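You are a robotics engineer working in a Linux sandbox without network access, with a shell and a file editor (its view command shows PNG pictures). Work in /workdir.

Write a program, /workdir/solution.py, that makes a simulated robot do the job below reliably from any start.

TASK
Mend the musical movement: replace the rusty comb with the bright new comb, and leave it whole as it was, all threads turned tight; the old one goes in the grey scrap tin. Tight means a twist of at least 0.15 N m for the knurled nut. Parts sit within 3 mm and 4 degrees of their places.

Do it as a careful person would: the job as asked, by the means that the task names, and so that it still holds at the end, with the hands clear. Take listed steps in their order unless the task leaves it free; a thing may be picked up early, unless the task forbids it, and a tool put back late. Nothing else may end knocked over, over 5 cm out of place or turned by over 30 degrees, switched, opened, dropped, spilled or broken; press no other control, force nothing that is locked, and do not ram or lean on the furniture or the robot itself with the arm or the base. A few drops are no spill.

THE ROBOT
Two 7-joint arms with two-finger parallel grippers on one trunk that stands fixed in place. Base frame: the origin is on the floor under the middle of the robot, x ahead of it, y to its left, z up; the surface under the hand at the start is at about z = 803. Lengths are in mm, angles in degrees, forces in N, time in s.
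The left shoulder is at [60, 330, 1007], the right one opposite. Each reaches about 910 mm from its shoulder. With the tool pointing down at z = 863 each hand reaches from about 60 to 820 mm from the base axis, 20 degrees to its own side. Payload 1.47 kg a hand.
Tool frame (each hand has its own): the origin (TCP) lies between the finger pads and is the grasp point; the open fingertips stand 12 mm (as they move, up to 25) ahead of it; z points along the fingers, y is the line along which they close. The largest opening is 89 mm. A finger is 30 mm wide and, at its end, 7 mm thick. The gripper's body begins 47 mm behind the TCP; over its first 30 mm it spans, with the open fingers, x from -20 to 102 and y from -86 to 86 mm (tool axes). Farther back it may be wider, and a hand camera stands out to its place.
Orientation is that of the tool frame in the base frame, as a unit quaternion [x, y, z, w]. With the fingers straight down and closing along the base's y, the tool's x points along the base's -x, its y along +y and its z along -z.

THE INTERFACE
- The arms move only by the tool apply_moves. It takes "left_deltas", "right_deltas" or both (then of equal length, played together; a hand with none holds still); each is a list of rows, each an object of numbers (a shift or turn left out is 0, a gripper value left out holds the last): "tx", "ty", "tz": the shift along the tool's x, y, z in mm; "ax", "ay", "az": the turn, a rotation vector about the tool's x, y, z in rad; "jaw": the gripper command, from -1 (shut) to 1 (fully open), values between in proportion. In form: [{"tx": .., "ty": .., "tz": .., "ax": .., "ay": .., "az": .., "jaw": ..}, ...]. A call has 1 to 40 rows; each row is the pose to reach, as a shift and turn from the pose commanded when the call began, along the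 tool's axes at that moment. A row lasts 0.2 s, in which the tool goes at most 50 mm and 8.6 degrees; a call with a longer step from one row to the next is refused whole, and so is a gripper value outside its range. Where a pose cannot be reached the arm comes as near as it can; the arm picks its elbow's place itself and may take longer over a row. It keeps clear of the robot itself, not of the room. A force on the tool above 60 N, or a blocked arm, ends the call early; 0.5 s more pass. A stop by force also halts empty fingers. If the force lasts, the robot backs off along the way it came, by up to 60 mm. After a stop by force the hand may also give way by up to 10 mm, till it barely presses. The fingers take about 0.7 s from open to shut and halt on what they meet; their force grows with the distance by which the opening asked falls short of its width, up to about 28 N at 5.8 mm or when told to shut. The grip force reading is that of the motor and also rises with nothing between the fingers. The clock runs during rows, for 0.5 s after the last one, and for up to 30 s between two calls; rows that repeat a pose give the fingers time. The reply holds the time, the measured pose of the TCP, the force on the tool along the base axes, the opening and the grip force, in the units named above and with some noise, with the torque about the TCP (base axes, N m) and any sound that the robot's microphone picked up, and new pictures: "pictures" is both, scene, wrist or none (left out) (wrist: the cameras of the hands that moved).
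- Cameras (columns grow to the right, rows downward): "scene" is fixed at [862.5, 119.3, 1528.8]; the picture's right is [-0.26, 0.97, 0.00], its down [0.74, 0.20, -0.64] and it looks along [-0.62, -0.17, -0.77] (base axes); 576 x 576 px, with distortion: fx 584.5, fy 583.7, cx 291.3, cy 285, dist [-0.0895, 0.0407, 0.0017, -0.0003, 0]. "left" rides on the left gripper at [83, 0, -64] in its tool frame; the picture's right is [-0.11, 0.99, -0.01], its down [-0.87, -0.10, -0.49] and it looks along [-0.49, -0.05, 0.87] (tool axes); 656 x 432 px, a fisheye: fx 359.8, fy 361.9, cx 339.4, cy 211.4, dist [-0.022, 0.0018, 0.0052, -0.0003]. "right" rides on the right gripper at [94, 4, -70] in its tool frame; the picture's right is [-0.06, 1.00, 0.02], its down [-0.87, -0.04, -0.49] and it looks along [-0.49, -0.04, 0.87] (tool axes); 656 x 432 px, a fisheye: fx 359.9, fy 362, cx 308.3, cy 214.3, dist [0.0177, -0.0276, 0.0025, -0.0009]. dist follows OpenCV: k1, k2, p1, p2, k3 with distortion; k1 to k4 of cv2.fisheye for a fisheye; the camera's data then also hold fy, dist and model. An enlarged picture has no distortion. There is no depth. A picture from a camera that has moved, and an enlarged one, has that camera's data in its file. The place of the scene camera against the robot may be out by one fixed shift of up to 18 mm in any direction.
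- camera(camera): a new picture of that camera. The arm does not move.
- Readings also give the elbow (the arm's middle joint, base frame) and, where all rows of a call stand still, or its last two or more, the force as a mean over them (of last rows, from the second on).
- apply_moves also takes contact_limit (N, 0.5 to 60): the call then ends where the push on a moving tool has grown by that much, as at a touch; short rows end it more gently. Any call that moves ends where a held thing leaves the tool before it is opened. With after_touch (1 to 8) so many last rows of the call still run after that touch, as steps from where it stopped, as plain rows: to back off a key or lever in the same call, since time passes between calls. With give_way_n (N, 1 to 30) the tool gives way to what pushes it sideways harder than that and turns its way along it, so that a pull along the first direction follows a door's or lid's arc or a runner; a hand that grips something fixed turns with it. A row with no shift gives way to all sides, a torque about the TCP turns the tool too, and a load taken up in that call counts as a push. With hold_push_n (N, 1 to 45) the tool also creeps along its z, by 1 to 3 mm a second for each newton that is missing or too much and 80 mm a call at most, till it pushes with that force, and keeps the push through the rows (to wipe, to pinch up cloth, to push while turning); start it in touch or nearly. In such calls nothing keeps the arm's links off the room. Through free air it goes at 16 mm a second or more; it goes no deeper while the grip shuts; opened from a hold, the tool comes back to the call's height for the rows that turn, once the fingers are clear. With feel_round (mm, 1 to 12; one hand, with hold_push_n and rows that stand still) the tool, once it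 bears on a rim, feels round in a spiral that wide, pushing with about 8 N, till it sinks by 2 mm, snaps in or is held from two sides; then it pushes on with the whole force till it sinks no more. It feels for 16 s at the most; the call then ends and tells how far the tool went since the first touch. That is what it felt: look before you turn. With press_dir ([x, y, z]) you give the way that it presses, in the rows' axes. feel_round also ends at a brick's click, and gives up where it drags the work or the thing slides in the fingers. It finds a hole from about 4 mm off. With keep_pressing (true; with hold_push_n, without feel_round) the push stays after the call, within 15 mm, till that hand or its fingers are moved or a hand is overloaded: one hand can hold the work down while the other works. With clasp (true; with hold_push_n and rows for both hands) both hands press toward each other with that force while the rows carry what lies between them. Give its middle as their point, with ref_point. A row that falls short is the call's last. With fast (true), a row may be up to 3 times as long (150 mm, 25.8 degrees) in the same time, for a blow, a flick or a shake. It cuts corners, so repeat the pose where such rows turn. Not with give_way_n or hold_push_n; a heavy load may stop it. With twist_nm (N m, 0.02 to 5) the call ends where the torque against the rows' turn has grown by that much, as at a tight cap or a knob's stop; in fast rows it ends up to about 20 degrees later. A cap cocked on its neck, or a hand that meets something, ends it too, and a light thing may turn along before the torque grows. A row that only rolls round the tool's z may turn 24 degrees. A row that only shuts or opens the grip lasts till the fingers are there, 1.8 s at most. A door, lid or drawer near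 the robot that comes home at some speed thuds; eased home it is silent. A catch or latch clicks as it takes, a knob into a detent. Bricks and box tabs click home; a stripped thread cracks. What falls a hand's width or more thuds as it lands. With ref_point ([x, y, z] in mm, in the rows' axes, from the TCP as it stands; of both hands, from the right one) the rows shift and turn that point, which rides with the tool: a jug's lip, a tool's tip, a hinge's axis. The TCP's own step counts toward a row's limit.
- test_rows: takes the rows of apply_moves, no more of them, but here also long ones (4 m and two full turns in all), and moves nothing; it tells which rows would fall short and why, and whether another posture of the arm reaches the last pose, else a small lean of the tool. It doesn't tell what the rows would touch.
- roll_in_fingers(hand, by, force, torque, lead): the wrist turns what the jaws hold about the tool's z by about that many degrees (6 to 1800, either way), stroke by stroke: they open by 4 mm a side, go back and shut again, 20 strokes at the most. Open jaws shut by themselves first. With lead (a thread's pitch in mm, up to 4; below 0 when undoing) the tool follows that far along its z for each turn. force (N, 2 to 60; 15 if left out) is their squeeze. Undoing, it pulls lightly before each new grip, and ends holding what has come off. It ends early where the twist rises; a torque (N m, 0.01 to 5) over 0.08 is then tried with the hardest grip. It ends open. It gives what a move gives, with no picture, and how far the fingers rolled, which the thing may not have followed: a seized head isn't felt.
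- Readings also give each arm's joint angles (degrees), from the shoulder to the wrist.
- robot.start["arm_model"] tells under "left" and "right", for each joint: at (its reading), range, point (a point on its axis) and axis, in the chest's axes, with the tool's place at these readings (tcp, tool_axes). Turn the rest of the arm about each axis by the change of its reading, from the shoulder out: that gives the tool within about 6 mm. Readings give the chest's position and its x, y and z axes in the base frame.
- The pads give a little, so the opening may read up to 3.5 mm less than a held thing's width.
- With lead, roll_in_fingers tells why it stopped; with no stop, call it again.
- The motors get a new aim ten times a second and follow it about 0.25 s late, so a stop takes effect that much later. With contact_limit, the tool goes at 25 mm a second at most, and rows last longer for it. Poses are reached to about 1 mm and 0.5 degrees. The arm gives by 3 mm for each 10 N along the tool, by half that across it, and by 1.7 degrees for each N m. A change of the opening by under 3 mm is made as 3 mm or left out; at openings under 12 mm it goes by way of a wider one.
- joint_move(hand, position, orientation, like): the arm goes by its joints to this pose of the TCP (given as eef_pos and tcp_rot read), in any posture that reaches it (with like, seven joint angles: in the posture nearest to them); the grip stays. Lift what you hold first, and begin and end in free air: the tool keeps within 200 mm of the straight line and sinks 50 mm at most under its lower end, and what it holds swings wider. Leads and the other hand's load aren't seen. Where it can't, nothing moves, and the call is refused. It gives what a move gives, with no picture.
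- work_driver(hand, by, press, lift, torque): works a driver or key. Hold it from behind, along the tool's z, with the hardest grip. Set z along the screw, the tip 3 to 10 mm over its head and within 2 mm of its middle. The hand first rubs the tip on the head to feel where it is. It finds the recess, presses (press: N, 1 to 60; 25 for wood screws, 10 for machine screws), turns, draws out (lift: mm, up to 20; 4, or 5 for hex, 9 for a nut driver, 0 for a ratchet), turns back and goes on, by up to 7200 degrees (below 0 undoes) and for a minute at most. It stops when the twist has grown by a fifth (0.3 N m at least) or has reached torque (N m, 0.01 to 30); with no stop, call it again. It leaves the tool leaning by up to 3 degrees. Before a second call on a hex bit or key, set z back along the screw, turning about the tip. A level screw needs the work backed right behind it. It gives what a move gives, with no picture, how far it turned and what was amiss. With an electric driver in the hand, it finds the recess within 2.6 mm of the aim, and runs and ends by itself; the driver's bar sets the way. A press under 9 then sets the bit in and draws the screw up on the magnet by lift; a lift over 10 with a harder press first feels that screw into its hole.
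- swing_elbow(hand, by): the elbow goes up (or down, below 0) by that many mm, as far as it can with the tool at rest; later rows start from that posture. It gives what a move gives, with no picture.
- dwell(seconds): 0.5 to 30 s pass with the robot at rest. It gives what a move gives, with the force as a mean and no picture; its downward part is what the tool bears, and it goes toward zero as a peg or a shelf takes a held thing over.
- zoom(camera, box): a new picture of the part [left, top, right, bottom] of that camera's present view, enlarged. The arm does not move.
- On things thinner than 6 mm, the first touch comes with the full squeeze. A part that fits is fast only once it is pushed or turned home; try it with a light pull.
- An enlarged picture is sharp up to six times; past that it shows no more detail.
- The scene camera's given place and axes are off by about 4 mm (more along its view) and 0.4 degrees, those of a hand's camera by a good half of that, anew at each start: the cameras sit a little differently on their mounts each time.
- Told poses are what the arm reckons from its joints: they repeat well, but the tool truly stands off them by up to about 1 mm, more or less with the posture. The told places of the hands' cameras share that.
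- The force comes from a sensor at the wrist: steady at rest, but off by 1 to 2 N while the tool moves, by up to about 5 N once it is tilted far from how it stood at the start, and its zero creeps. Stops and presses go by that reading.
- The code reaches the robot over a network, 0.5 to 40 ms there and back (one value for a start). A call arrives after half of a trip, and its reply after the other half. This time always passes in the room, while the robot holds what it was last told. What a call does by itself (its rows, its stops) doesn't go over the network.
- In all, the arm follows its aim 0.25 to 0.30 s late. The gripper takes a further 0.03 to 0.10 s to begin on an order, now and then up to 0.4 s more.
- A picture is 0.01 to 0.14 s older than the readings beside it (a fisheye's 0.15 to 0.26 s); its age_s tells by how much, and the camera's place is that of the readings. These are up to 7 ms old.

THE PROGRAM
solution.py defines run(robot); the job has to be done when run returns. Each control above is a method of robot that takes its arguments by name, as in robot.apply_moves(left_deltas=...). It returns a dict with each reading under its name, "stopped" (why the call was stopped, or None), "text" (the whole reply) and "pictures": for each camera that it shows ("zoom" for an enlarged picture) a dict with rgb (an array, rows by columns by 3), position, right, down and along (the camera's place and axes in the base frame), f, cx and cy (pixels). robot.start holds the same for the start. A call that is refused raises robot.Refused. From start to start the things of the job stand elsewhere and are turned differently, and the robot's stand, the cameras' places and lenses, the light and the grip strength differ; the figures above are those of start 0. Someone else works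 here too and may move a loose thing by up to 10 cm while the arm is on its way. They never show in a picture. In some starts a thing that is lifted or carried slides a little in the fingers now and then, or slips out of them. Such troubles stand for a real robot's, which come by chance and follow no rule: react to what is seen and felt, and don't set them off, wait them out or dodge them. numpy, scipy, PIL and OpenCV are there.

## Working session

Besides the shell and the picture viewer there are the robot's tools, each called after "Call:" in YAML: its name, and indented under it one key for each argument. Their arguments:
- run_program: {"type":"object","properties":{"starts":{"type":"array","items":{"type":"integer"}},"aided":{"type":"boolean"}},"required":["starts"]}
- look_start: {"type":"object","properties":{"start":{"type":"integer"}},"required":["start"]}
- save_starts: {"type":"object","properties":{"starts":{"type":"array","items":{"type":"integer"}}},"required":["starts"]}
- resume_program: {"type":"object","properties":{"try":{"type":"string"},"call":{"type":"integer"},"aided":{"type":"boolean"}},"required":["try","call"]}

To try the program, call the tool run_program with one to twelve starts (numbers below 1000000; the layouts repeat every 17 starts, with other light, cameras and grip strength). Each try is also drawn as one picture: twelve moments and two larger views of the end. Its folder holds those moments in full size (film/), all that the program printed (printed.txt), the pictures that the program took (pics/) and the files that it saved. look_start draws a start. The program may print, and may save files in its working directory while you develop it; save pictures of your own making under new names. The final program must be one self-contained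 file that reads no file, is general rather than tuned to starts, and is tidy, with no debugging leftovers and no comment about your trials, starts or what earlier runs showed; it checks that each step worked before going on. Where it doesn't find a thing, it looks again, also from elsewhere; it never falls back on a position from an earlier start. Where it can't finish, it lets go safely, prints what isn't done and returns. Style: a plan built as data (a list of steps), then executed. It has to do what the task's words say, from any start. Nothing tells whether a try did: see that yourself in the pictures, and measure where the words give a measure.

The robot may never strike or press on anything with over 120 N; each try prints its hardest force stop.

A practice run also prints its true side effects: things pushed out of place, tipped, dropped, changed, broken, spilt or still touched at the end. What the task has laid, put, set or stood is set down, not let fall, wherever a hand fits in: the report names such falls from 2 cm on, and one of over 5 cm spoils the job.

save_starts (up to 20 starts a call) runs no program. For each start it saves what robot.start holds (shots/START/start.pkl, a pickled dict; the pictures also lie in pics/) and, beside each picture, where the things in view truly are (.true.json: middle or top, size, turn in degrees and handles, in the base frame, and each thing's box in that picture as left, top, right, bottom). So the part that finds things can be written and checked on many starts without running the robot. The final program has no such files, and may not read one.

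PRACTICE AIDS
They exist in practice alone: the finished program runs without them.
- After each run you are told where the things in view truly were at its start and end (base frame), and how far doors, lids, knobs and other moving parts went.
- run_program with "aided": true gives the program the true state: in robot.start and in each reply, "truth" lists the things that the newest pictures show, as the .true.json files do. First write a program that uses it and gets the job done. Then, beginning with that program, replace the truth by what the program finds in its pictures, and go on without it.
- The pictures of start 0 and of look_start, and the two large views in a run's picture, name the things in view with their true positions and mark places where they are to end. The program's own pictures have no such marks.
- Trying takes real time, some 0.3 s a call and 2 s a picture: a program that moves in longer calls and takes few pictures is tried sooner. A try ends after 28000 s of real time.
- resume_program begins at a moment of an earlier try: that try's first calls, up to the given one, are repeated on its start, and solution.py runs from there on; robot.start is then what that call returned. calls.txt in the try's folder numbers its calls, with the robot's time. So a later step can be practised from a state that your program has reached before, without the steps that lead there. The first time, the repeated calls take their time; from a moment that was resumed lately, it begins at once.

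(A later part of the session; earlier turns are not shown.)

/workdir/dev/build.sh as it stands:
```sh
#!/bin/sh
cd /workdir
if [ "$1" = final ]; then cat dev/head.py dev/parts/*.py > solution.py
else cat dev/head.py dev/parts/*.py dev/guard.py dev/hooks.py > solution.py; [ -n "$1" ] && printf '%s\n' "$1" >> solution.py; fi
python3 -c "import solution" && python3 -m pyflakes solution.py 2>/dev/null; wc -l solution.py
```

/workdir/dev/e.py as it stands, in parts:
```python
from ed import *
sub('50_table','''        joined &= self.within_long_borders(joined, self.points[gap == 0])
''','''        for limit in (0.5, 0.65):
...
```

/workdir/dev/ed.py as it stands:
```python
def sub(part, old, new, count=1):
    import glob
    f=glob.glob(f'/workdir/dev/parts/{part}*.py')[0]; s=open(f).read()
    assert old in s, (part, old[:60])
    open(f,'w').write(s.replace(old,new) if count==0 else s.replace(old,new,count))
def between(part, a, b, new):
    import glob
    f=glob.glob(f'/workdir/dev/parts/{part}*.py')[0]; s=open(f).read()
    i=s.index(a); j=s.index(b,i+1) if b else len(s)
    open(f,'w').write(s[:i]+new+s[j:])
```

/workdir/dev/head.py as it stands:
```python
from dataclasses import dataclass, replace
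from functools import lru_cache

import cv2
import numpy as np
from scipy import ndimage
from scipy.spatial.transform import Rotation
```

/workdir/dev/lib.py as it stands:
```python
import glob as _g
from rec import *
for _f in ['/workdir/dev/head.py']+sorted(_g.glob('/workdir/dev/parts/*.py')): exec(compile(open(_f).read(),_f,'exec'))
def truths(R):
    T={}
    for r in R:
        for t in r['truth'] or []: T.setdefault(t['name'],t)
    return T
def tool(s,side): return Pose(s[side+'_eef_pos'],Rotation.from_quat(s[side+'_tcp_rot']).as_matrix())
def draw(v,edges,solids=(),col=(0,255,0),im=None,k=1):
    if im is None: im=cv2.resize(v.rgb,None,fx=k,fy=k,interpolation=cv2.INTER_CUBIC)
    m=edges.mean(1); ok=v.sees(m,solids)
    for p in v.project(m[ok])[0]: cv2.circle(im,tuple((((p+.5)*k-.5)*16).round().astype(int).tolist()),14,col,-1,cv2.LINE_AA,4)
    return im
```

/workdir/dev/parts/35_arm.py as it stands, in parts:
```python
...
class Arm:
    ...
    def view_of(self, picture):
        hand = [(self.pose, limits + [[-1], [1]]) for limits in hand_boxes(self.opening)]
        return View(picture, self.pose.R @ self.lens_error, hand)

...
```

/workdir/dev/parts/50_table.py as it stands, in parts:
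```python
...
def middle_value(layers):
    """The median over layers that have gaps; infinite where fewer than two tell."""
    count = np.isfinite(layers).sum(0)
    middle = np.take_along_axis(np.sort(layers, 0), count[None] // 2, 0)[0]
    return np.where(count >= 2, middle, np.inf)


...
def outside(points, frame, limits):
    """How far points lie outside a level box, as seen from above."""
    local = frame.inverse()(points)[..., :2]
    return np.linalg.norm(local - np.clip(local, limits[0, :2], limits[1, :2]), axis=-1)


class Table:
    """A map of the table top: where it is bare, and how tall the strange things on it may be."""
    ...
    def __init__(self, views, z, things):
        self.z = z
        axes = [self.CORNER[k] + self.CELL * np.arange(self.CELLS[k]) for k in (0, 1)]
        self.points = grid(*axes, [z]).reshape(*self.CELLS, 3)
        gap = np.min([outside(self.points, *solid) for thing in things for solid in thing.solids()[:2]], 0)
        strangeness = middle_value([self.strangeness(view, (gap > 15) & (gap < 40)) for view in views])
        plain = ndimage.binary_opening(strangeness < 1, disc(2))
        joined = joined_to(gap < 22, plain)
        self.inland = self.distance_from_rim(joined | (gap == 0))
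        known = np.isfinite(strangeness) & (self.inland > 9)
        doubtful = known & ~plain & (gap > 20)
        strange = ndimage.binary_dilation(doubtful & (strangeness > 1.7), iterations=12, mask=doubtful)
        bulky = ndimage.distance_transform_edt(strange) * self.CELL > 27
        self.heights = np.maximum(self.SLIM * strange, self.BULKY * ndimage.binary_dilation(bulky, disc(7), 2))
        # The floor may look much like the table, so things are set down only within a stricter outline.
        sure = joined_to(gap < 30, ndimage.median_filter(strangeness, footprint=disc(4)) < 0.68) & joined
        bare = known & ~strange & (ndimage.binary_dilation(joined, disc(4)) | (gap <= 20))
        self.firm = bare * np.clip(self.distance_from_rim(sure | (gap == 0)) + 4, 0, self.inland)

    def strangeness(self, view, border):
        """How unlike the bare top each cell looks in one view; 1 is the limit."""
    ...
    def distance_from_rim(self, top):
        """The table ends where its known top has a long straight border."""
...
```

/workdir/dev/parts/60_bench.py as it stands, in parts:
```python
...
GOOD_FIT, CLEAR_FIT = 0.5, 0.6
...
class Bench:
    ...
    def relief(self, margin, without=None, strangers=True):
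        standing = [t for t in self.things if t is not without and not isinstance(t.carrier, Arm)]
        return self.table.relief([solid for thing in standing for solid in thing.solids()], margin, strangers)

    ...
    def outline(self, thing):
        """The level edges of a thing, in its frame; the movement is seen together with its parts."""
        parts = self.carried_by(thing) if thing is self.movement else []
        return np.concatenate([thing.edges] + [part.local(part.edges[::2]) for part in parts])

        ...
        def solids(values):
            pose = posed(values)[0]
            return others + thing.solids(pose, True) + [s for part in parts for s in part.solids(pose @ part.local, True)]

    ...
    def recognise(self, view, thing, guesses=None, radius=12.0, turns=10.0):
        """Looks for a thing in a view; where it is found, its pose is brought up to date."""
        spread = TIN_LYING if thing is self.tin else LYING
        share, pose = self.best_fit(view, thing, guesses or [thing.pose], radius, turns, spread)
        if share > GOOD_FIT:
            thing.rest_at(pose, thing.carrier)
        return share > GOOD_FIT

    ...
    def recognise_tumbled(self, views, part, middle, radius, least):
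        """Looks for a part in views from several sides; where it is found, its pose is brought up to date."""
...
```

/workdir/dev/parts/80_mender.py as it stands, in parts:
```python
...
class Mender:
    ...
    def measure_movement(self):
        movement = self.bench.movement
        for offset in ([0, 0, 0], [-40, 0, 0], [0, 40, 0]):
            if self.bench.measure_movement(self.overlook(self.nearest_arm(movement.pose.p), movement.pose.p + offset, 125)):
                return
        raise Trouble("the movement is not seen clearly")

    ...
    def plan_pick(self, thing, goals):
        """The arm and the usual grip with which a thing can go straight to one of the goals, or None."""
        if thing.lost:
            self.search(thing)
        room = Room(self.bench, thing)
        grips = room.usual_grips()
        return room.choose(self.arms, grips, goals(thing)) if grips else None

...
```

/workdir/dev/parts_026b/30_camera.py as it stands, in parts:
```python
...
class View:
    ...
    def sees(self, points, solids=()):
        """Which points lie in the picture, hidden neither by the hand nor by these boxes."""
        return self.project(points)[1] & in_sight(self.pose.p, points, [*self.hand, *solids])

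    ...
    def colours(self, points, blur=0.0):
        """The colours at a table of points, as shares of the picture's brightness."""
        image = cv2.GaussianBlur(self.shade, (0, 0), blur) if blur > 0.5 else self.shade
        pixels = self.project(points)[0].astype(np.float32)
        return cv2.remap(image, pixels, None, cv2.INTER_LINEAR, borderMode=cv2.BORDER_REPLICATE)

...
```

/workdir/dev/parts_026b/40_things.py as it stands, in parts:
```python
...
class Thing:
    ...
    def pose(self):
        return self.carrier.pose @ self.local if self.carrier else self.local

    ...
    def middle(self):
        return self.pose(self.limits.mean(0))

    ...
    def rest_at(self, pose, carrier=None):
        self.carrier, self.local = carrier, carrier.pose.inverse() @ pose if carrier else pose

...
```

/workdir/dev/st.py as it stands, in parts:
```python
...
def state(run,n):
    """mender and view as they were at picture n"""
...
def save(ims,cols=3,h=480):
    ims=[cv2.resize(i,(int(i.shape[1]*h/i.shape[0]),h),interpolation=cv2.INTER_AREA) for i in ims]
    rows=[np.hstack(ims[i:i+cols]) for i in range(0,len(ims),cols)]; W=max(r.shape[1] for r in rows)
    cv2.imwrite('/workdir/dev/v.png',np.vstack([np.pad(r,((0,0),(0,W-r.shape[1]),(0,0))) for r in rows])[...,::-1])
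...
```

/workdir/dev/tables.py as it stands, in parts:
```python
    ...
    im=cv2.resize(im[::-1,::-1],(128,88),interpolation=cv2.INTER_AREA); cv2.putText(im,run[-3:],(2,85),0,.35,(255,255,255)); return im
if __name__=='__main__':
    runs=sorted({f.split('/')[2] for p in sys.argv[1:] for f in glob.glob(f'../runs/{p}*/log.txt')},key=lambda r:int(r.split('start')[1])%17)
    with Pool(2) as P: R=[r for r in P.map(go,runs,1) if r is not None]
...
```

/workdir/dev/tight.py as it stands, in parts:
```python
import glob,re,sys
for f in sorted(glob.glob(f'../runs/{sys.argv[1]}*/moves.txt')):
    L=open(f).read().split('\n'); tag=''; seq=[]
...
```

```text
truly, at the end (base frame, mm): bright new comb middle [492.0, -64.0, 797.0], turned -96.0 degrees; brass clamp bar middle [662.0, 114.0, 845.0], turned -116.0 degrees; clear dust cover middle [683.0, 104.0, 854.0], turned -116.0 degrees; knurled nut middle [674.0, 138.0, 857.0], turned -100.0 degrees; knurled nut middle [650.0, 90.0, 856.0], turned 100.0 degrees; rusty comb middle [671.0, 110.0, 836.0], turned -116.0 degrees; scrap tin top [597.0, -114.0, 795.0], turned -131.0 degrees; musical movement middle [683.0, 104.0, 825.0], turned -116.0 degrees; plant jug middle [850.0, -16.0, 851.0], turned -33.0 degrees; long gas lighter middle [682.0, -163.0, 803.0], turned -127.0 degrees; lighter trigger middle [701.0, -137.0, 821.0], slid to -0.0 (shut 0.0, open 3.0); grey scrap tin middle [597.0, -114.0, 801.0], turned -131.0 degrees; music box lid middle [1008.0, 66.0, 870.0], turned to -0.0 degrees (shut 0.0, open 100.0); music box crank middle [961.0, -45.0, 815.0], turned to -0.0 degrees (shut 0.0, open 360.0); walnut music box middle [1011.0, 64.0, 827.0], turned -114.0 degrees; candle snuffer middle [838.0, -216.0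, 809.0], turned -84.0 degrees
truly, parts that move: lighter trigger slides from 0 (shut) to 3 (open) mm: -0 at the start, -0 to -0 on the way, -0 at the end; music box lid turns from 0 (shut) to 100 (open) degrees: -0 at the start, -0 to -0 on the way, -0 at the end; music box crank turns from 0 (shut) to 360 (open) degrees: -0 at the start, -0 to -0 on the way, -0 at the end
Traceback (most recent call last):
  File "solution.py", line 1963, in run
    _run(_G)
    ~~~~^^^^
  File "solution.py", line 1874, in run
    if not carry_out(robot, mender, *step):
           ~~~~~~~~~^^^^^^^^^^^^^^^^^^^^^^
  File "solution.py", line 1955, in carry_out
    return _carry_out(robot, mender, title, *a)
  File "solution.py", line 1864, in carry_out
    skill(mender, *arguments)
    ~~~~~^^^^^^^^^^^^^^^^^^^^
  File "solution.py", line 1753, in set_aside
    self.set_down(self.take(part, self.parking), self.parking)
                  ~~~~~~~~~^^^^^^^^^^^^^^^^^^^^
  File "solution.py", line 1569, in take
    if self.still_there(arm, thing):
       ~~~~~~~~~~~~~~~~^^^^^^^^^^^^
  File "solution.py", line 1493, in still_there
    return self.locate(arm, thing) and expected.distance_to(thing.pose) < 8
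           ~~~~~~~~~~~^^^^^^^^^^^^
  File "solution.py", line 1435, in locate
    if not bench.recognise(view, base):
           ~~~~~~~~~~~~~~~^^^^^^^^^^^^
  File "solution.py", line 1915, in g
    r = f(*a, **k); after(r, *a, **k); return r
  File "solution.py", line 970, in recognise
    share, pose = self.best_fit(view, thing, guesses or [thing.pose], radius, turns, spread)
                  ~~~~~~~~~~~~~^^^^^^^^^^^^^^^^^^^^^^^^^^^^^^^^^^^^^^^^^^^^^^^^^^^^^^^^^^^^^
  File "solution.py", line 965, in best_fit
    return max(fits[fits[0][0] < CLEAR_FIT:], key=first, default=(0, None))[:2]
               ~~~~^^^^^^^^^^^^^^^^^^^^^^^^^
TypeError: slice indices must be integers or None or have an __index__ method

start 200: the program ran to its end; ended at 234 s after 42 calls; force stops 0; side effects: none; picture: runs/028_start200/film.png
truly, at the start (base frame, mm): bright new comb middle [580.0, -140.0, 807.0], turned -89.0 degrees; brass clamp bar middle [640.0, 98.0, 858.0], turned -104.0 degrees; clear dust cover middle [664.0, 92.0, 867.0], turned -104.0 degrees; knurled nut middle [647.0, 125.0, 869.0], turned 24.0 degrees; knurled nut middle [633.0, 71.0, 869.0], turned -104.0 degrees; rusty comb middle [650.0, 96.0, 848.0], turned -104.0 degrees; scrap tin top [685.0, -133.0, 805.0], turned -83.0 degrees; musical movement middle [664.0, 92.0, 837.0], turned -104.0 degrees
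truly, at the end (base frame, mm): bright new comb middle [580.0, -140.0, 807.0], turned -89.0 degrees; brass clamp bar middle [640.0, 98.0, 858.0], turned -104.0 degrees; clear dust cover middle [664.0, 92.0, 867.0], turned -104.0 degrees; knurled nut middle [647.0, 125.0, 869.0], turned 24.0 degrees; knurled nut middle [633.0, 71.0, 869.0], turned -104.0 degrees; rusty comb middle [650.0, 96.0, 848.0], turned -104.0 degrees; scrap tin top [685.0, -133.0, 805.0], turned -83.0 degrees
truly, parts that move: lighter trigger slides from 0 (shut) to 3 (open) mm: -0 at the start, -0 to -0 on the way, -0 at the end; music box lid turns from 0 (shut) to 100 (open) degrees: -0 at the start, -0 to -0 on the way, -0 at the end; music box crank turns from 0 (shut) to 360 (open) degrees: -0 at the start, -0 to -0 on the way, -0 at the end
take off the cover: the cover lies where the fingers cannot take it
take off the cover: the cover lies where the fingers cannot take it
take off the cover: the cover lies where the fingers cannot take it
take off the cover: the cover lies where the fingers cannot take it
take off the cover: the cover lies where the fingers cannot take it
Not done: take off the cover; undo the first nut; set the first nut aside; undo the second nut; set the second nut aside; take off the clamp bar; put the rusty comb in the tin; fit the new comb; put the clamp bar back; put the second nut on its stud; tighten the second nut; put the first nut on its stud; tighten the first nut; put the cover back; take the hands away

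start 201: the program crashed; ended at 99 s after 35 calls; force stops 0; side effects: none; picture: runs/028_start201/film.png
truly, at the start (base frame, mm): bright new comb middle [367.0, 65.0, 803.0], turned 149.0 degrees; brass clamp bar middle [591.0, -31.0, 851.0], turned 164.0 degrees; clear dust cover middle [584.0, -53.0, 859.0], turned 164.0 degrees; knurled nut middle [616.0, -38.0, 862.0], turned -169.0 degrees; knurled nut middle [566.0, -24.0, 861.0], turned -66.0 degrees; rusty comb middle [588.0, -40.0, 841.0], turned 164.0 degrees; scrap tin top [388.0, -46.0, 801.0], turned -180.0 degrees; grey scrap tin middle [388.0, -46.0, 807.0], turned -180.0 degrees; musical movement middle [584.0, -53.0, 831.0], turned 164.0 degrees; lighter trigger middle [384.0, -215.0, 828.0], slid to -0.0 (shut 0.0, open 3.0); long gas lighter middle [353.0, -209.0, 809.0], turned 168.0 degrees; candle snuffer middle [388.0, -306.0, 814.0], turned 177.0 degrees; plant jug middle [591.0, -226.0, 858.0], turned -68.0 degrees; pillar candle middle [412.0, -407.0, 847.0], turned 145.0 degrees; music box crank middle [603.0, -278.0, 822.0], turned to -0.0 degrees (shut 0.0, open 360.0)
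truly, at the end (base frame, mm): bright new comb middle [367.0, 65.0, 803.0], turned 149.0 degrees; brass clamp bar middle [591.0, -31.0, 851.0], turned 164.0 degrees; clear dust cover middle [584.0, -53.0, 859.0], turned 164.0 degrees; knurled nut middle [616.0, -38.0, 862.0], turned -169.0 degrees; knurled nut middle [566.0, -24.0, 861.0], turned -66.0 degrees; rusty comb middle [588.0, -40.0, 841.0], turned 164.0 degrees; scrap tin top [388.0, -46.0, 801.0], turned -180.0 degrees; musical movement middle [584.0, -53.0, 831.0], turned 164.0 degrees; plant jug middle [591.0, -226.0, 858.0], turned -68.0 degrees; grey scrap tin middle [388.0, -46.0, 807.0], turned -180.0 degrees; music box crank middle [603.0, -278.0, 822.0], turned to -0.0 degrees (shut 0.0, open 360.0); long gas lighter middle [353.0, -209.0, 809.0], turned 168.0 degrees; lighter trigger middle [384.0, -215.0, 828.0], slid to -0.0 (shut 0.0, open 3.0); music box lid middle [706.0, -344.0, 877.0], turned to -0.0 degrees (shut 0.0, open 100.0); candle snuffer middle [388.0, -306.0, 814.0], turned 177.0 degrees; walnut music box middle [705.0, -346.0, 834.0], turned 146.0 degrees
truly, parts that move: lighter trigger slides from 0 (shut) to 3 (open) mm: -0 at the start, -0 to -0 on the way, -0 at the end; music box crank turns from 0 (shut) to 360 (open) degrees: -0 at the start, -0 to -0 on the way, -0 at the end; music box lid turns from 0 (shut) to 100 (open) degrees: -0 at the start, -0 to -0 on the way, -0 at the end; typewriter stop key slides from 0 (shut) to 12 (open) mm: -0 at the start, -0 to -0 on the way, -0 at the end; typewriter P key slides from 0 (shut) to 12 (open) mm: -0 at the start, -0 to -0 on the way, -0 at the end; typewriter L key slides from 0 (shut) to 12 (open) mm: -0 at the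 start, -0 to -0 on the way, -0 at the end; typewriter comma key slides from 0 (shut) to 12 (open) mm: -0 at the start, -0 to -0 on the way, -0 at the end; typewriter 0 key slides from 0 (shut) to 12 (open) mm: -0 at the start, -0 to -0 on the way, -0 at the end
Traceback (most recent call last):
  File "solution.py", line 1963, in run
    _run(_G)
    ~~~~^^^^
  File "solution.py", line 1874, in run
    if not carry_out(robot, mender, *step):
           ~~~~~~~~~^^^^^^^^^^^^^^^^^^^^^^
  File "solution.py", line 1955, in carry_out
    return _carry_out(robot, mender, title, *a)
  File "solution.py", line 1864, in carry_out
    skill(mender, *arguments)
    ~~~~~^^^^^^^^^^^^^^^^^^^^
  File "solution.py", line 1753, in set_aside
    self.set_down(self.take(part, self.parking), self.parking)
                  ~~~~~~~~~^^^^^^^^^^^^^^^^^^^^
  File "solution.py", line 1569, in take
    if self.still_there(arm, thing):
       ~~~~~~~~~~~~~~~~^^^^^^^^^^^^
  File "solution.py", line 1493, in still_there
    return self.locate(arm, thing) and expected.distance_to(thing.pose) < 8
           ~~~~~~~~~~~^^^^^^^^^^^^
  File "solution.py", line 1435, in locate
    if not bench.recognise(view, base):
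           ~~~~~~~~~~~~~~~^^^^^^^^^^^^
  File "solution.py", line 1915, in g
    r = f(*a, **k); after(r, *a, **k); return r
  File "solution.py", line 970, in recognise
    share, pose = self.best_fit(view, thing, guesses or [thing.pose], radius, turns, spread)
                  ~~~~~~~~~~~~~^^^^^^^^^^^^^^^^^^^^^^^^^^^^^^^^^^^^^^^^^^^^^^^^^^^^^^^^^^^^^
  File "solution.py", line 965, in best_fit
    return max(fits[fits[0][0] < CLEAR_FIT:], key=first, default=(0, None))[:2]
               ~~~~^^^^^^^^^^^^^^^^^^^^^^^^^
TypeError: slice indices must be integers or None or have an __index__ method

start 202: the program crashed; ended at 99 s after 35 calls; force stops 0; side effects: none; picture: runs/028_start202/film.png
truly, at the start (base frame, mm): bright new comb middle [378.0, 29.0, 810.0], turned -30.0 degrees; brass clamp bar middle [598.0, -38.0, 857.0], turned -176.0 degrees; clear dust cover middle [600.0, -61.0, 865.0], turned -176.0 degrees; knurled nut middle [624.0, -36.0, 867.0], turned -176.0 degrees; knurled nut middle [572.0, -40.0, 867.0], turned -176.0 degrees; rusty comb middle [599.0, -48.0, 848.0], turned -176.0 degrees; scrap tin top [392.0, -99.0, 808.0], turned 174.0 degrees; lighter trigger middle [418.0, -237.0, 834.0], slid to -0.0 (shut 0.0, open 3.0); long gas lighter middle [387.0, -239.0, 816.0], turned -177.0 degrees; grey scrap tin middle [392.0, -99.0, 815.0], turned 174.0 degrees; candle snuffer middle [405.0, -337.0, 823.0], turned 159.0 degrees; plant jug middle [597.0, -268.0, 864.0], turned -58.0 degrees; musical movement middle [600.0, -61.0, 837.0], turned -176.0 degrees; pillar candle middle [485.0, -484.0, 851.0], turned 110.0 degrees
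truly, at the end (base frame, mm): bright new comb middle [378.0, 29.0, 810.0], turned -30.0 degrees; brass clamp bar middle [598.0, -38.0, 857.0], turned -176.0 degrees; clear dust cover middle [600.0, -61.0, 865.0], turned -176.0 degrees; knurled nut middle [624.0, -36.0, 867.0], turned -176.0 degrees; knurled nut middle [572.0, -40.0, 867.0], turned -176.0 degrees; rusty comb middle [599.0, -48.0, 848.0], turned -176.0 degrees; scrap tin top [392.0, -99.0, 808.0], turned 174.0 degrees; musical movement middle [600.0, -61.0, 837.0], turned -176.0 degrees; plant jug middle [597.0, -268.0, 864.0], turned -58.0 degrees; grey scrap tin middle [392.0, -99.0, 815.0], turned 174.0 degrees; long gas lighter middle [387.0, -239.0, 816.0], turned -177.0 degrees; lighter trigger middle [418.0, -237.0, 834.0], slid to -0.0 (shut 0.0, open 3.0); music box crank middle [647.0, -364.0, 829.0], turned to -0.0 degrees (shut 0.0, open 360.0); music box lid middle [770.0, -364.0, 885.0], turned to -0.0 degrees (shut 0.0, open 100.0); candle snuffer middle [405.0, -337.0, 823.0], turned 159.0 degrees; walnut music box middle [770.0, -367.0, 841.0], turned 179.0 degrees
truly, parts that move: lighter trigger slides from 0 (shut) to 3 (open) mm: -0 at the start, -0 to -0 on the way, -0 at the end; music box crank turns from 0 (shut) to 360 (open) degrees: -0 at the start, -0 to -0 on the way, -0 at the end; music box lid turns from 0 (shut) to 100 (open) degrees: -0 at the start, -0 to -0 on the way, -0 at the end; typewriter stop key slides from 0 (shut) to 12 (open) mm: -0 at the start, -0 to -0 on the way, -0 at the end; typewriter comma key slides from 0 (shut) to 12 (open) mm: -0 at the start, -0 to -0 on the way, -0 at the end; typewriter M key slides from 0 (shut) to 12 (open) mm: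 -0 at the start, -0 to -0 on the way, -0 at the end
Traceback (most recent call last):
  File "solution.py", line 1963, in run
    _run(_G)
    ~~~~^^^^
  File "solution.py", line 1874, in run
    if not carry_out(robot, mender, *step):
           ~~~~~~~~~^^^^^^^^^^^^^^^^^^^^^^
  File "solution.py", line 1955, in carry_out
    return _carry_out(robot, mender, title, *a)
  File "solution.py", line 1864, in carry_out
    skill(mender, *arguments)
    ~~~~~^^^^^^^^^^^^^^^^^^^^
  File "solution.py", line 1753, in set_aside
    self.set_down(self.take(part, self.parking), self.parking)
                  ~~~~~~~~~^^^^^^^^^^^^^^^^^^^^
  File "solution.py", line 1569, in take
    if self.still_there(arm, thing):
       ~~~~~~~~~~~~~~~~^^^^^^^^^^^^
  File "solution.py", line 1493, in still_there
    return self.locate(arm, thing) and expected.distance_to(thing.pose) < 8
           ~~~~~~~~~~~^^^^^^^^^^^^
  File "solution.py", line 1435, in locate
    if not bench.recognise(view, base):
           ~~~~~~~~~~~~~~~^^^^^^^^^^^^
  File "solution.py", line 1915, in g
    r = f(*a, **k); after(r, *a, **k); return r
  File "solution.py", line 970, in recognise
    share, pose = self.best_fit(view, thing, guesses or [thing.pose], radius, turns, spread)
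                  ~~~~~~~~~~~~~^^^^^^^^^^^^^^^^^^^^^^^^^^^^^^^^^^^^^^^^^^^^^^^^^^^^^^^^^^^^^
  File "solution.py", line 965, in best_fit
    return max(fits[fits[0][0] < CLEAR_FIT:], key=first, default=(0, None))[:2]
               ~~~~^^^^^^^^^^^^^^^^^^^^^^^^^
TypeError: slice indices must be integers or None or have an __index__ method

start 203: the program crashed; ended at 114 s after 41 calls; force stops 0; side effects: none; picture: runs/028_start203/film.png
truly, at the start (base frame, mm): bright new comb middle [492.0, 68.0, 815.0], turned -25.0 degrees; brass clamp bar middle [678.0, -26.0, 864.0], turned 154.0 degrees; clear dust cover middle [668.0, -48.0, 873.0], turned 154.0 degrees; knurled nut middle [703.0, -38.0, 876.0], turned -159.0 degrees; knurled nut middle [654.0, -14.0, 876.0], turned 49.0 degrees; rusty comb middle [674.0, -35.0, 854.0], turned 154.0 degrees; scrap tin top [470.0, -28.0, 813.0], turned 161.0 degrees; lighter trigger middle [483.0, -214.0, 839.0], slid to -0.0 (shut 0.0, open 3.0); long gas lighter middle [453.0, -203.0, 821.0], turned 161.0 degrees; grey scrap tin middle [470.0, -28.0, 819.0], turned 161.0 degrees; candle snuffer middle [476.0, -306.0, 826.0], turned 166.0 degrees; pillar candle middle [358.0, -429.0, 841.0], turned -143.0 degrees; pillar candle middle [492.0, -427.0, 857.0], turned -162.0 degrees; plant jug middle [644.0, -232.0, 869.0], turned -146.0 degrees; musical movement middle [668.0, -48.0, 844.0], turned 154.0 degrees
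truly, at the end (base frame, mm): bright new comb middle [492.0, 68.0, 815.0], turned -25.0 degrees; brass clamp bar middle [678.0, -26.0, 864.0], turned 154.0 degrees; clear dust cover middle [668.0, -48.0, 873.0], turned 154.0 degrees; knurled nut middle [703.0, -38.0, 876.0], turned -159.0 degrees; knurled nut middle [654.0, -14.0, 876.0], turned 49.0 degrees; rusty comb middle [674.0, -35.0, 854.0], turned 154.0 degrees; scrap tin top [470.0, -28.0, 813.0], turned 161.0 degrees; musical movement middle [668.0, -48.0, 844.0], turned 154.0 degrees; plant jug middle [644.0, -232.0, 869.0], turned -146.0 degrees; grey scrap tin middle [470.0, -28.0, 819.0], turned 161.0 degrees; long gas lighter middle [453.0, -203.0, 821.0], turned 161.0 degrees; lighter trigger middle [483.0, -214.0, 839.0], slid to -0.0 (shut 0.0, open 3.0); candle snuffer middle [476.0, -306.0, 826.0], turned 166.0 degrees; music box lid middle [800.0, -371.0, 891.0], turned to -0.0 degrees (shut 0.0, open 100.0); walnut music box middle [801.0, -374.0, 846.0], turned -165.0 degrees; music box crank middle [680.0, -407.0, 834.0], turned to -0.0 degrees (shut 0.0, open 360.0)
truly, parts that move: lighter trigger slides from 0 (shut) to 3 (open) mm: -0 at the start, -0 to -0 on the way, -0 at the end; music box crank turns from 0 (shut) to 360 (open) degrees: -0 at the start, -0 to -0 on the way, -0 at the end; music box lid turns from 0 (shut) to 100 (open) degrees: -0 at the start, -0 to -0 on the way, -0 at the end
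Traceback (most recent call last):
  File "solution.py", line 1963, in run
    _run(_G)
    ~~~~^^^^
  File "solution.py", line 1874, in run
    if not carry_out(robot, mender, *step):
           ~~~~~~~~~^^^^^^^^^^^^^^^^^^^^^^
  File "solution.py", line 1955, in carry_out
    return _carry_out(robot, mender, title, *a)
  File "solution.py", line 1864, in carry_out
    skill(mender, *arguments)
    ~~~~~^^^^^^^^^^^^^^^^^^^^
  File "solution.py", line 1753, in set_aside
    self.set_down(self.take(part, self.parking), self.parking)
                  ~~~~~~~~~^^^^^^^^^^^^^^^^^^^^
  File "solution.py", line 1569, in take
    if self.still_there(arm, thing):
       ~~~~~~~~~~~~~~~~^^^^^^^^^^^^
  File "solution.py", line 1493, in still_there
    return self.locate(arm, thing) and expected.distance_to(thing.pose) < 8
           ~~~~~~~~~~~^^^^^^^^^^^^
  File "solution.py", line 1435, in locate
    if not bench.recognise(view, base):
           ~~~~~~~~~~~~~~~^^^^^^^^^^^^
  File "solution.py", line 1915, in g
    r = f(*a, **k); after(r, *a, **k); return r
  File "solution.py", line 970, in recognise
    share, pose = self.best_fit(view, thing, guesses or [thing.pose], radius, turns, spread)
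                  ~~~~~~~~~~~~~^^^^^^^^^^^^^^^^^^^^^^^^^^^^^^^^^^^^^^^^^^^^^^^^^^^^^^^^^^^^^
  File "solution.py", line 965, in best_fit
    return max(fits[fits[0][0] < CLEAR_FIT:], key=first, default=(0, None))[:2]
               ~~~~^^^^^^^^^^^^^^^^^^^^^^^^^
TypeError: slice indices must be integers or None or have an __index__ method

start 204: the program crashed; ended at 103 s after 38 calls; force stops 0; side effects: none; picture: runs/028_start204/film.png
truly, at the start (base frame, mm): bright new comb middle [331.0, -24.0, 808.0], turned -134.0 degrees; brass clamp bar middle [527.0, 48.0, 857.0], turned -136.0 degrees; clear dust cover middle [543.0, 31.0, 865.0], turned -136.0 degrees; knurled nut middle [546.0, 66.0, 867.0], turned -136.0 degrees; knurled nut middle [508.0, 29.0, 867.0], turned -136.0 degrees; rusty comb middle [534.0, 41.0, 847.0], turned -136.0 degrees; scrap tin top [407.0, -115.0, 807.0], turned -156.0 degrees; lighter trigger middle [528.0, -201.0, 833.0], slid to -0.0 (shut 0.0, open 3.0); grey scrap tin middle [407.0, -115.0, 814.0], turned -156.0 degrees; long gas lighter middle [507.0, -224.0, 815.0], turned -132.0 degrees; candle snuffer middle [593.0, -287.0, 821.0], turned -123.0 degrees; musical movement middle [543.0, 31.0, 837.0], turned -136.0 degrees; pillar candle middle [617.0, -389.0, 840.0], turned -149.0 degrees; plant jug middle [719.0, -94.0, 863.0], turned -83.0 degrees; pillar candle middle [763.0, -328.0, 850.0], turned -136.0 degrees
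truly, at the end (base frame, mm): bright new comb middle [331.0, -24.0, 808.0], turned -134.0 degrees; brass clamp bar middle [527.0, 48.0, 857.0], turned -136.0 degrees; clear dust cover middle [543.0, 31.0, 865.0], turned -136.0 degrees; knurled nut middle [546.0, 66.0, 867.0], turned -136.0 degrees; knurled nut middle [508.0, 29.0, 867.0], turned -136.0 degrees; rusty comb middle [534.0, 41.0, 847.0], turned -136.0 degrees; scrap tin top [407.0, -115.0, 807.0], turned -156.0 degrees; musical movement middle [543.0, 31.0, 837.0], turned -136.0 degrees; plant jug middle [719.0, -94.0, 863.0], turned -83.0 degrees; grey scrap tin middle [407.0, -115.0, 814.0], turned -156.0 degrees; long gas lighter middle [507.0, -224.0, 815.0], turned -132.0 degrees; lighter trigger middle [528.0, -201.0, 833.0], slid to -0.0 (shut 0.0, open 3.0); music box crank middle [783.0, -21.0, 827.0], turned to -0.0 degrees (shut 0.0, open 360.0); candle snuffer middle [593.0, -287.0, 821.0], turned -123.0 degrees; music box lid middle [900.0, -49.0, 881.0], turned to -0.0 degrees (shut 0.0, open 100.0); walnut music box middle [899.0, -52.0, 839.0], turned 165.0 degrees
truly, parts that move: lighter trigger slides from 0 (shut) to 3 (open) mm: -0 at the start, -0 to -0 on the way, -0 at the end; music box crank turns from 0 (shut) to 360 (open) degrees: -0 at the start, -0 to -0 on the way, -0 at the end; music box lid turns from 0 (shut) to 100 (open) degrees: -0 at the start, -0 to -0 on the way, -0 at the end; typewriter P key slides from 0 (shut) to 12 (open) mm: -0 at the start, -0 to -0 on the way, -0 at the end
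Traceback (most recent call last):
  File "solution.py", line 1963, in run
    _run(_G)
    ~~~~^^^^
  File "solution.py", line 1874, in run
    if not carry_out(robot, mender, *step):
           ~~~~~~~~~^^^^^^^^^^^^^^^^^^^^^^
  File "solution.py", line 1955, in carry_out
    return _carry_out(robot, mender, title, *a)
  File "solution.py", line 1864, in carry_out
    skill(mender, *arguments)
    ~~~~~^^^^^^^^^^^^^^^^^^^^
  File "solution.py", line 1753, in set_aside
    self.set_down(self.take(part, self.parking), self.parking)
                  ~~~~~~~~~^^^^^^^^^^^^^^^^^^^^
  File "solution.py", line 1569, in take
    if self.still_there(arm, thing):
       ~~~~~~~~~~~~~~~~^^^^^^^^^^^^
  File "solution.py", line 1493, in still_there
    return self.locate(arm, thing) and expected.distance_to(thing.pose) < 8
           ~~~~~~~~~~~^^^^^^^^^^^^
  File "solution.py", line 1435, in locate
    if not bench.recognise(view, base):
           ~~~~~~~~~~~~~~~^^^^^^^^^^^^
  File "solution.py", line 1915, in g
    r = f(*a, **k); after(r, *a, **k); return r
  File "solution.py", line 970, in recognise
    share, pose = self.best_fit(view, thing, guesses or [thing.pose], radius, turns, spread)
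                  ~~~~~~~~~~~~~^^^^^^^^^^^^^^^^^^^^^^^^^^^^^^^^^^^^^^^^^^^^^^^^^^^^^^^^^^^^^
  File "solution.py", line 965, in best_fit
    return max(fits[fits[0][0] < CLEAR_FIT:], key=first, default=(0, None))[:2]
               ~~~~^^^^^^^^^^^^^^^^^^^^^^^^^
TypeError: slice indices must be integers or None or have an __index__ method

start 205: the program crashed; ended at 102 s after 38 calls; force stops 0; side effects: none; picture: runs/028_start205/film.png
truly, at the start (base frame, mm): bright new comb middle [590.0, -138.0, 806.0], turned 130.0 degrees; brass clamp bar middle [597.0, 102.0, 856.0], turned -78.0 degrees; clear dust cover middle [621.0, 107.0, 865.0], turned -78.0 degrees; knurled nut middle [591.0, 129.0, 867.0], turned -78.0 degrees; knurled nut middle [603.0, 75.0, 868.0], turned -1.0 degrees; rusty comb middle [607.0, 104.0, 846.0], turned -78.0 degrees; scrap tin top [683.0, -64.0, 804.0], turned -80.0 degrees; musical movement middle [621.0, 107.0, 836.0], turned -78.0 degrees; music box lid middle [791.0, 276.0, 877.0], turned to -0.0 degrees (shut 0.0, open 100.0); plant jug middle [783.0, 133.0, 861.0], turned 54.0 degrees; grey scrap tin middle [683.0, -64.0, 811.0], turned -80.0 degrees
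truly, at the end (base frame, mm): bright new comb middle [590.0, -138.0, 806.0], turned 130.0 degrees; brass clamp bar middle [597.0, 102.0, 856.0], turned -78.0 degrees; clear dust cover middle [621.0, 107.0, 865.0], turned -78.0 degrees; knurled nut middle [591.0, 129.0, 867.0], turned -78.0 degrees; knurled nut middle [603.0, 75.0, 868.0], turned -1.0 degrees; rusty comb middle [607.0, 104.0, 846.0], turned -78.0 degrees; scrap tin top [683.0, -64.0, 804.0], turned -80.0 degrees; musical movement middle [621.0, 107.0, 836.0], turned -78.0 degrees; plant jug middle [783.0, 133.0, 861.0], turned 54.0 degrees; grey scrap tin middle [683.0, -64.0, 811.0], turned -80.0 degrees; music box lid middle [791.0, 276.0, 877.0], turned to -0.0 degrees (shut 0.0, open 100.0); long gas lighter middle [809.0, -89.0, 813.0], turned -74.0 degrees; lighter trigger middle [801.0, -58.0, 831.0], slid to -0.0 (shut 0.0, open 3.0); walnut music box middle [793.0, 279.0, 836.0], turned -25.0 degrees; music box crank middle [898.0, 229.0, 824.0], turned to -0.0 degrees (shut 0.0, open 360.0); candle snuffer middle [913.0, -13.0, 819.0], turned -76.0 degrees
truly, parts that move: music box lid turns from 0 (shut) to 100 (open) degrees: -0 at the start, -0 to -0 on the way, -0 at the end; lighter trigger slides from 0 (shut) to 3 (open) mm: -0 at the start, -0 to -0 on the way, -0 at the end; music box crank turns from 0 (shut) to 360 (open) degrees: -0 at the start, -0 to -0 on the way, -0 at the end
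Traceback (most recent call last):
  File "solution.py", line 1963, in run
    _run(_G)
    ~~~~^^^^
  File "solution.py", line 1874, in run
    if not carry_out(robot, mender, *step):
           ~~~~~~~~~^^^^^^^^^^^^^^^^^^^^^^
  File "solution.py", line 1955, in carry_out
    return _carry_out(robot, mender, title, *a)
  File "solution.py", line 1864, in carry_out
    skill(mender, *arguments)
    ~~~~~^^^^^^^^^^^^^^^^^^^^
  File "solution.py", line 1753, in set_aside
    self.set_down(self.take(part, self.parking), self.parking)
                  ~~~~~~~~~^^^^^^^^^^^^^^^^^^^^
  File "solution.py", line 1569, in take
    if self.still_there(arm, thing):
       ~~~~~~~~~~~~~~~~^^^^^^^^^^^^
  File "solution.py", line 1493, in still_there
    return self.locate(arm, thing) and expected.distance_to(thing.pose) < 8
           ~~~~~~~~~~~^^^^^^^^^^^^
  File "solution.py", line 1435, in locate
    if not bench.recognise(view, base):
           ~~~~~~~~~~~~~~~^^^^^^^^^^^^
  File "solution.py", line 1915, in g
    r = f(*a, **k); after(r, *a, **k); return r
  File "solution.py", line 970, in recognise
    share, pose = self.best_fit(view, thing, guesses or [thing.pose], radius, turns, spread)
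                  ~~~~~~~~~~~~~^^^^^^^^^^^^^^^^^^^^^^^^^^^^^^^^^^^^^^^^^^^^^^^^^^^^^^^^^^^^^
  File "solution.py", line 965, in best_fit
    return max(fits[fits[0][0] < CLEAR_FIT:], key=first, default=(0, None))[:2]
               ~~~~^^^^^^^^^^^^^^^^^^^^^^^^^
TypeError: slice indices must be integers or None or have an __index__ method
```

```bash
cd /workdir/dev
python3 - <<'E'
from ed import *
sub('60_bench','max(fits[fits[0][0] < CLEAR_FIT:], key','max(fits if fits[0][0] > CLEAR_FIT else fits[1:], key')
E
sh build.sh final; head -14 ../runs/028_start200/log.txt | cut -c1-150; cat > tb.py <<'E'
from st import *
import sys
ims=[]
for d in sorted(glob.glob(f'../runs/{sys.argv[1]}*')):
    run=d.split('/')[2]; fs=[int(f[-7:-4]) for f in sorted(glob.glob(f'{d}/rec/???.pkl'))]
    m,a,v=state(run,fs[-1]); b=m.bench; T=b.table
    im=np.dstack([T.heights*2,(T.firm>10)*200,(T.inland>0)*120]).clip(0,255).astype('u1'); im[b.relief(0,strangers=False)>T.z+1]=255
    im=im[::-1,::-1].copy(); cv2.putText(im,run[-3:],(2,320),0,1,(255,255,255),2); ims.append(im)
save(ims,6,170)
E
python3 tb.py 028
```

```text
1878 solution.py
0 STEP take the hands out of the way t 0.0 real 0 cpu 1
4 STEP find the things on the table t 10.6 real 7 cpu 1
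14   lens left [ 4.84  0.83 -4.74]
26   lens right [-2.46  0.98 -0.08]
26   discover scrap tin True (684.9 -133.3 803.0 y-83.8 t0.0)
26   discover new comb True (569.9 -140.7 803.0 y-88.5 t0.0)
26   discover movement True (661.6 93.5 800.6 y-101.1 t0.0)
26 STEP feel the height of the table t 43.5 real 119 cpu 21
33 STEP measure the movement t 82.3 real 140 cpu 21
35   measure True ['0.68', '0.85', '0.84', '0.69'] 1.048128736334792 (663.4 92.5 801.8 y-104.2 t0.0)
35 STEP take off the cover t 88.3 real 191 cpu 35
35   any None cpu 61
35 TROUBLE the cover lies where the fingers cannot take it
36   any None cpu 86
```

View /workdir/dev/v.png

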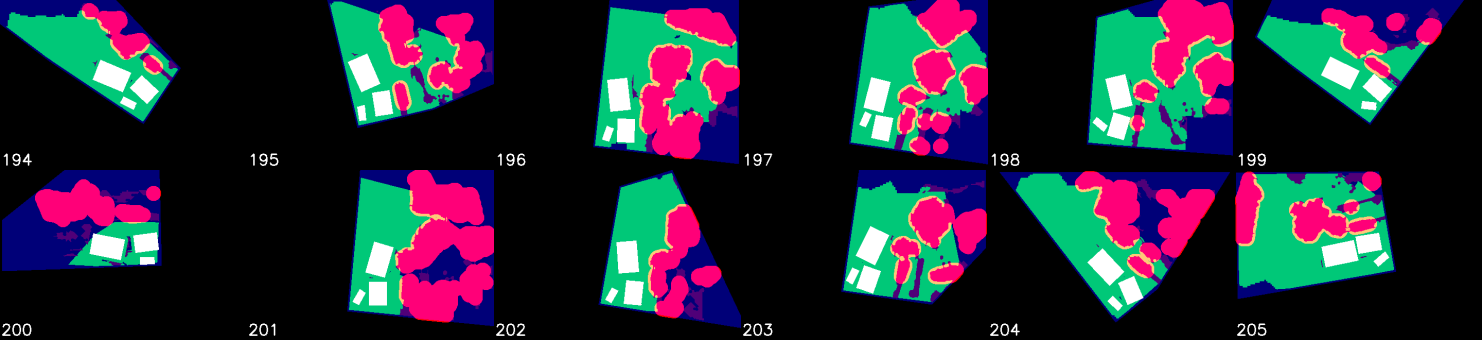

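```bash
cd /workdir/dev; cat > t192.py <<'E'
from st import *
import re,sys,warnings; warnings.simplefilter('ignore')
ims=[]
for pat in sys.argv[1:]:
    run=glob.glob('../runs/'+pat)[0].split('/')[2]
    fs=[int(f[-7:-4]) for f in sorted(glob.glob(f'../runs/{run}/rec/???.pkl'))]
    lens={m[1]:np.array(m[2].split(),float) for m in re.finditer(r'lens (\w+) \[(.*?)\]',open(f'../runs/{run}/log.txt').read())}
    V=[]
    for n in fs[1:9]:
        m,a,v=state(run,n); a.lens_error=lens[a.side]; V.append(a.view_of(v.picture))
    m,a,v=state(run,fs[9]); b=m.bench; things=(b.movement,b.tin,b.parts['new comb'])
    T=Table(V,b.table.z,things)
    gap = np.min([outside(T.points, *solid) for thing in things for solid in thing.solids()[:2]], 0)
    S = middle_value([T.strangeness(view, (gap > 15) & (gap < 40)) for view in V])
    ims.append(cv2.applyColorMap((S.clip(0,2)*127).astype('u1'),cv2.COLORMAP_JET)[::-1,::-1,::-1])
    c=np.nanmedian([np.where(v.sees(T.points)[...,None],v.colours(T.points,1.0),np.nan) for v in V],0)
    ims.append((np.nan_to_num(c)*160).clip(0,255).astype('u1')[::-1,::-1]); ims.append(V[2].picture['rgb'])
save(ims,3,300)
E
python3 t192.py 028_start200
```

```text
(no output)
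```

View /workdir/dev/v.png

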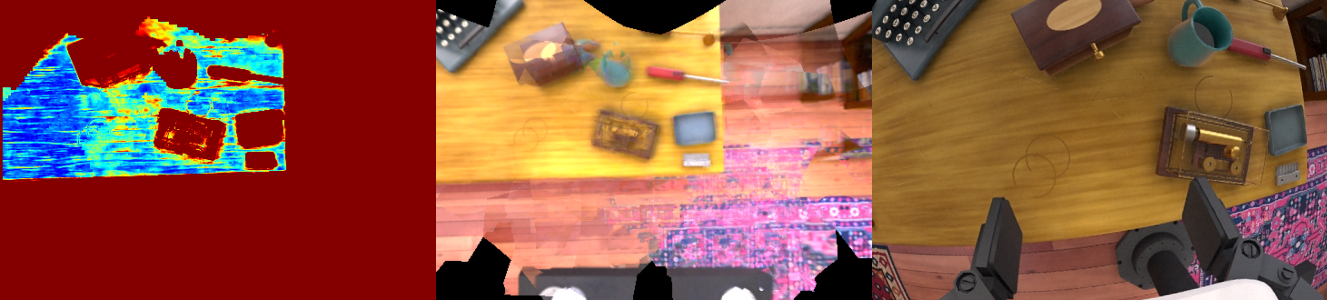

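```bash
cd /workdir/dev; python3 - <<'E'
from ed import *
sub('50_table','so things are set down only within a stricter outline.','so only a stricter outline counts as quite firm.')
sub('50_table','np.clip(self.distance_from_rim(sure | (gap == 0)) + 4, 0, self.inland)','np.clip(self.distance_from_rim(sure | (gap == 0)) + 4, 16, self.inland)')
E
sh build.sh final; cat > pl.py <<'E'
from st import *
import sys,re
from multiprocessing import Pool
cv2.setNumThreads(1)
def go(run):
    fs=[int(f[-7:-4]) for f in sorted(glob.glob(f'../runs/{run}/rec/???.pkl'))]
    lens={m[1]:np.array(m[2].split(),float) for m in re.finditer(r'lens (\w+) \[(.*?)\]',open(f'../runs/{run}/log.txt').read())}
    V=[]
    for n in fs[1:9]:
        m,a,v=state(run,n); a.lens_error=lens[a.side]; V.append(a.view_of(v.picture))
    m,a,v=state(run,fs[9]); b=m.bench
    T=b.table=Table(V,b.table.z,(b.movement,b.tin,b.parts['new comb'])); b.measure_movement(v); out=[]
    for n in ('cover','first nut','second nut','clamp bar'):
        p=b.parts[n]; c=m.plan_pick(p,m.parking); out.append(c and f'{c[0].side[0]}{c[1].cost:.0f}')
        if c: p.rest_at(c[2])
    im=np.dstack([T.heights*2,(T.firm>10)*100+(T.firm>16)*100,(T.inland>0)*120]).clip(0,255).astype('u1'); im[b.relief(0,strangers=False)>T.z+1]=255
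    im=im[::-1,::-1].copy(); cv2.putText(im,run[-3:],(2,320),0,1,(255,255,255),2); print(run[-3:],out); return im
if __name__=='__main__':
    with Pool(2) as P: save(P.map(go,[d.split('/')[2] for p in sys.argv[1:] for d in sorted(glob.glob(f'../runs/{p}*'))],1),4,200)
E
time python3 pl.py 028_start200 026_start192 028_start199 028_start203
```

```text
1878 solution.py
200 ['l0', 'l0', 'l0', 'l0']
199 ['l60', 'l0', 'l0', 'l0']
192 ['l60', 'l0', 'l0', 'r0']
203 ['r84', 'r0', None, 'r0']
real	0m38.175s
user	1m8.974s
sys	0m0.657s
```

View /workdir/dev/v.png

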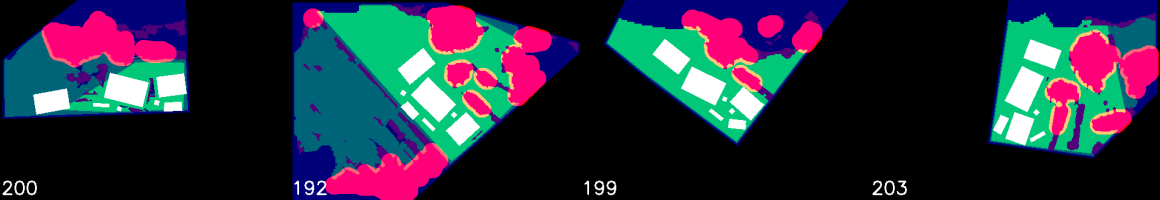

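```bash
cd /workdir/dev; python3 - <<'E'
from ed import *
sub('50_table','''        self.firm = bare * np.clip(self.distance_from_rim(sure | (gap == 0)) + 4, 16, self.inland)''','''        within = self.distance_from_rim(sure | (gap == 0)) + 4
        self.firm = bare * np.clip(within, np.minimum(self.inland / 4, 25), self.inland)''')
E
sh build.sh final; cat rounds.py | head -30 | cut -c1-200; cat drops.py | cut -c1-200; cat > sm.py <<'E'
from st import *
run='026_start184'
fs=[int(f[-7:-4]) for f in sorted(glob.glob(f'../runs/{run}/rec/???.pkl'))]
ns=[n for n in fs if 188<n<=202]; S=[state(run,n) for n in ns]; m=S[-1][0]; b=m.bench; p=b.parts['rusty comb']
print(ns,b.recognise_tumbled([s[2] for s in S],p,np.r_[p.middle[:2],b.table.z],100,0.55),p.pose.p)
m,a,v=state('028_start194',38); print(m.bench.recognise(v,m.bench.movement))
E
python3 sm.py
```

```text
1879 solution.py
"""look_round triples of recorded runs"""
from st import *
import re,sys,time
def rounds(pat):
    J=[]
    for f in sorted(glob.glob(f'../runs/{pat}/log.txt')):
        for l in open(f):
            m=re.match(r'(\d+)   see (.*?) (True|False) r(\d+) ',l)
            if m: J.append((f.split('/')[2],int(m[1]),m[2],int(m[4])))
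    return J
def setup(j):
    run,n,name,rad=j
    fs=[int(f[-7:-4]) for f in sorted(glob.glob(f'../runs/{run}/rec/???.pkl')) if int(f[-7:-4])<=n][-3:]
    S=[state(run,k) for k in fs]; m=S[0][0]; t=m.bench.parts[name]; V=[s[2] for s in S]; z=m.bench.table.z; P=[]
    for v in V:
        p=v.picture; d=v.pose.R@[(v.size[0]/2-p['cx'])/p['f'],(v.size[1]/2-p['cy'])/p['f'],1]
        P.append(v.pose.p+d*(z+30-v.pose.p[2])/d[2])
    mid=np.median(P,0); mid[2]=z
    key=' '.join(name.split()[-2 if 'comb' in name else -1:])
    T=[x for v in V for x in v.truth or [] if key in x['name'] and 'foot_top_z' in x and 'walnut' not in x['name']]
    if 'nut' in name:
        o=[p for p in m.bench.parts.values() if p.shape is NUT and p is not t][0]; T=[x for x in T if np.linalg.norm(x['centre']-o.middle)>9]
    return m,t,V,mid,(T[0] if T else None)
def crop(v,t,p,im=None,size=260):
    im=v.rgb if im is None else im; c=p if not isinstance(p,Pose) else p(t.limits.mean(0))
    u=v.project(np.array(c,float))[0].astype(int).clip(-500,1200); r=min(880,int((t.limits[1,0]+20)/v.pixel_size(np.array(c,float))))
    im=np.pad(im,((1500,1500),(1500,1500),(0,0)))[u[1]+1500-r:u[1]+1500+r,u[0]+1500-r:u[0]+1500+r]
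    return cv2.resize(im,(size,size),interpolation=cv2.INTER_AREA)

# ======== drop injection
_rng = np.random.default_rng()
_STEPS = [p[0] for p in PLAN if p[1] in (Mender.set_aside, Mender.scrap, Mender.fit)]
_TODO = set(_rng.choice(_STEPS, NDROP, replace=False))
_carry = Mender.carry_over
def _carry2(m, arm, goals):
    if _G.tag not in _TODO or arm.held.lost: return _carry(m, arm, goals)
    _TODO.discard(_G.tag); t = arm.held; b = m.bench
    got = []; arm.follow = lambda poses: got.extend(poses)
    try: _carry(m, arm, goals)
    finally: del arm.follow
    d = np.cumsum([0] + [a.distance_to(c) for a, c in zip(got, got[1:])])
    k = int(np.clip(np.searchsorted(d, _rng.uniform(0.1, 0.9) * d[-1]), 2, 36)); got = (got + [got[-1]] * 3)[:k + 2]
    rows = []
    for pose in got:
        s = arm.aim.inverse() @ pose; rows.append(dict(zip(ROW_KEYS, np.r_[s.p, Rotation.from_matrix(s.R).as_rotvec()].round(5).tolist())))
    rows[k - 1]['jaw'] = 2 * (t.width + 14) / 89 - 1
    arm.note(arm.robot.apply_moves(**{arm.side + '_deltas': rows})); arm.aim = arm.pose
    _log('DROP', t.name, 'at local', b.movement.pose.inverse()((got[k] @ t.local).p).round())
    arm.set_jaws(0)
    raise Trouble('not dropped')
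Mender.carry_over = _carry2
[196, 199, 202] True [ 405.09 -113.21  821.08]
True
```

```bash
cd /workdir/dev; cp -r parts parts_029; sh build.sh 'CALLS, SECS = 1300, 3600'
```

```text
1968 solution.py
```

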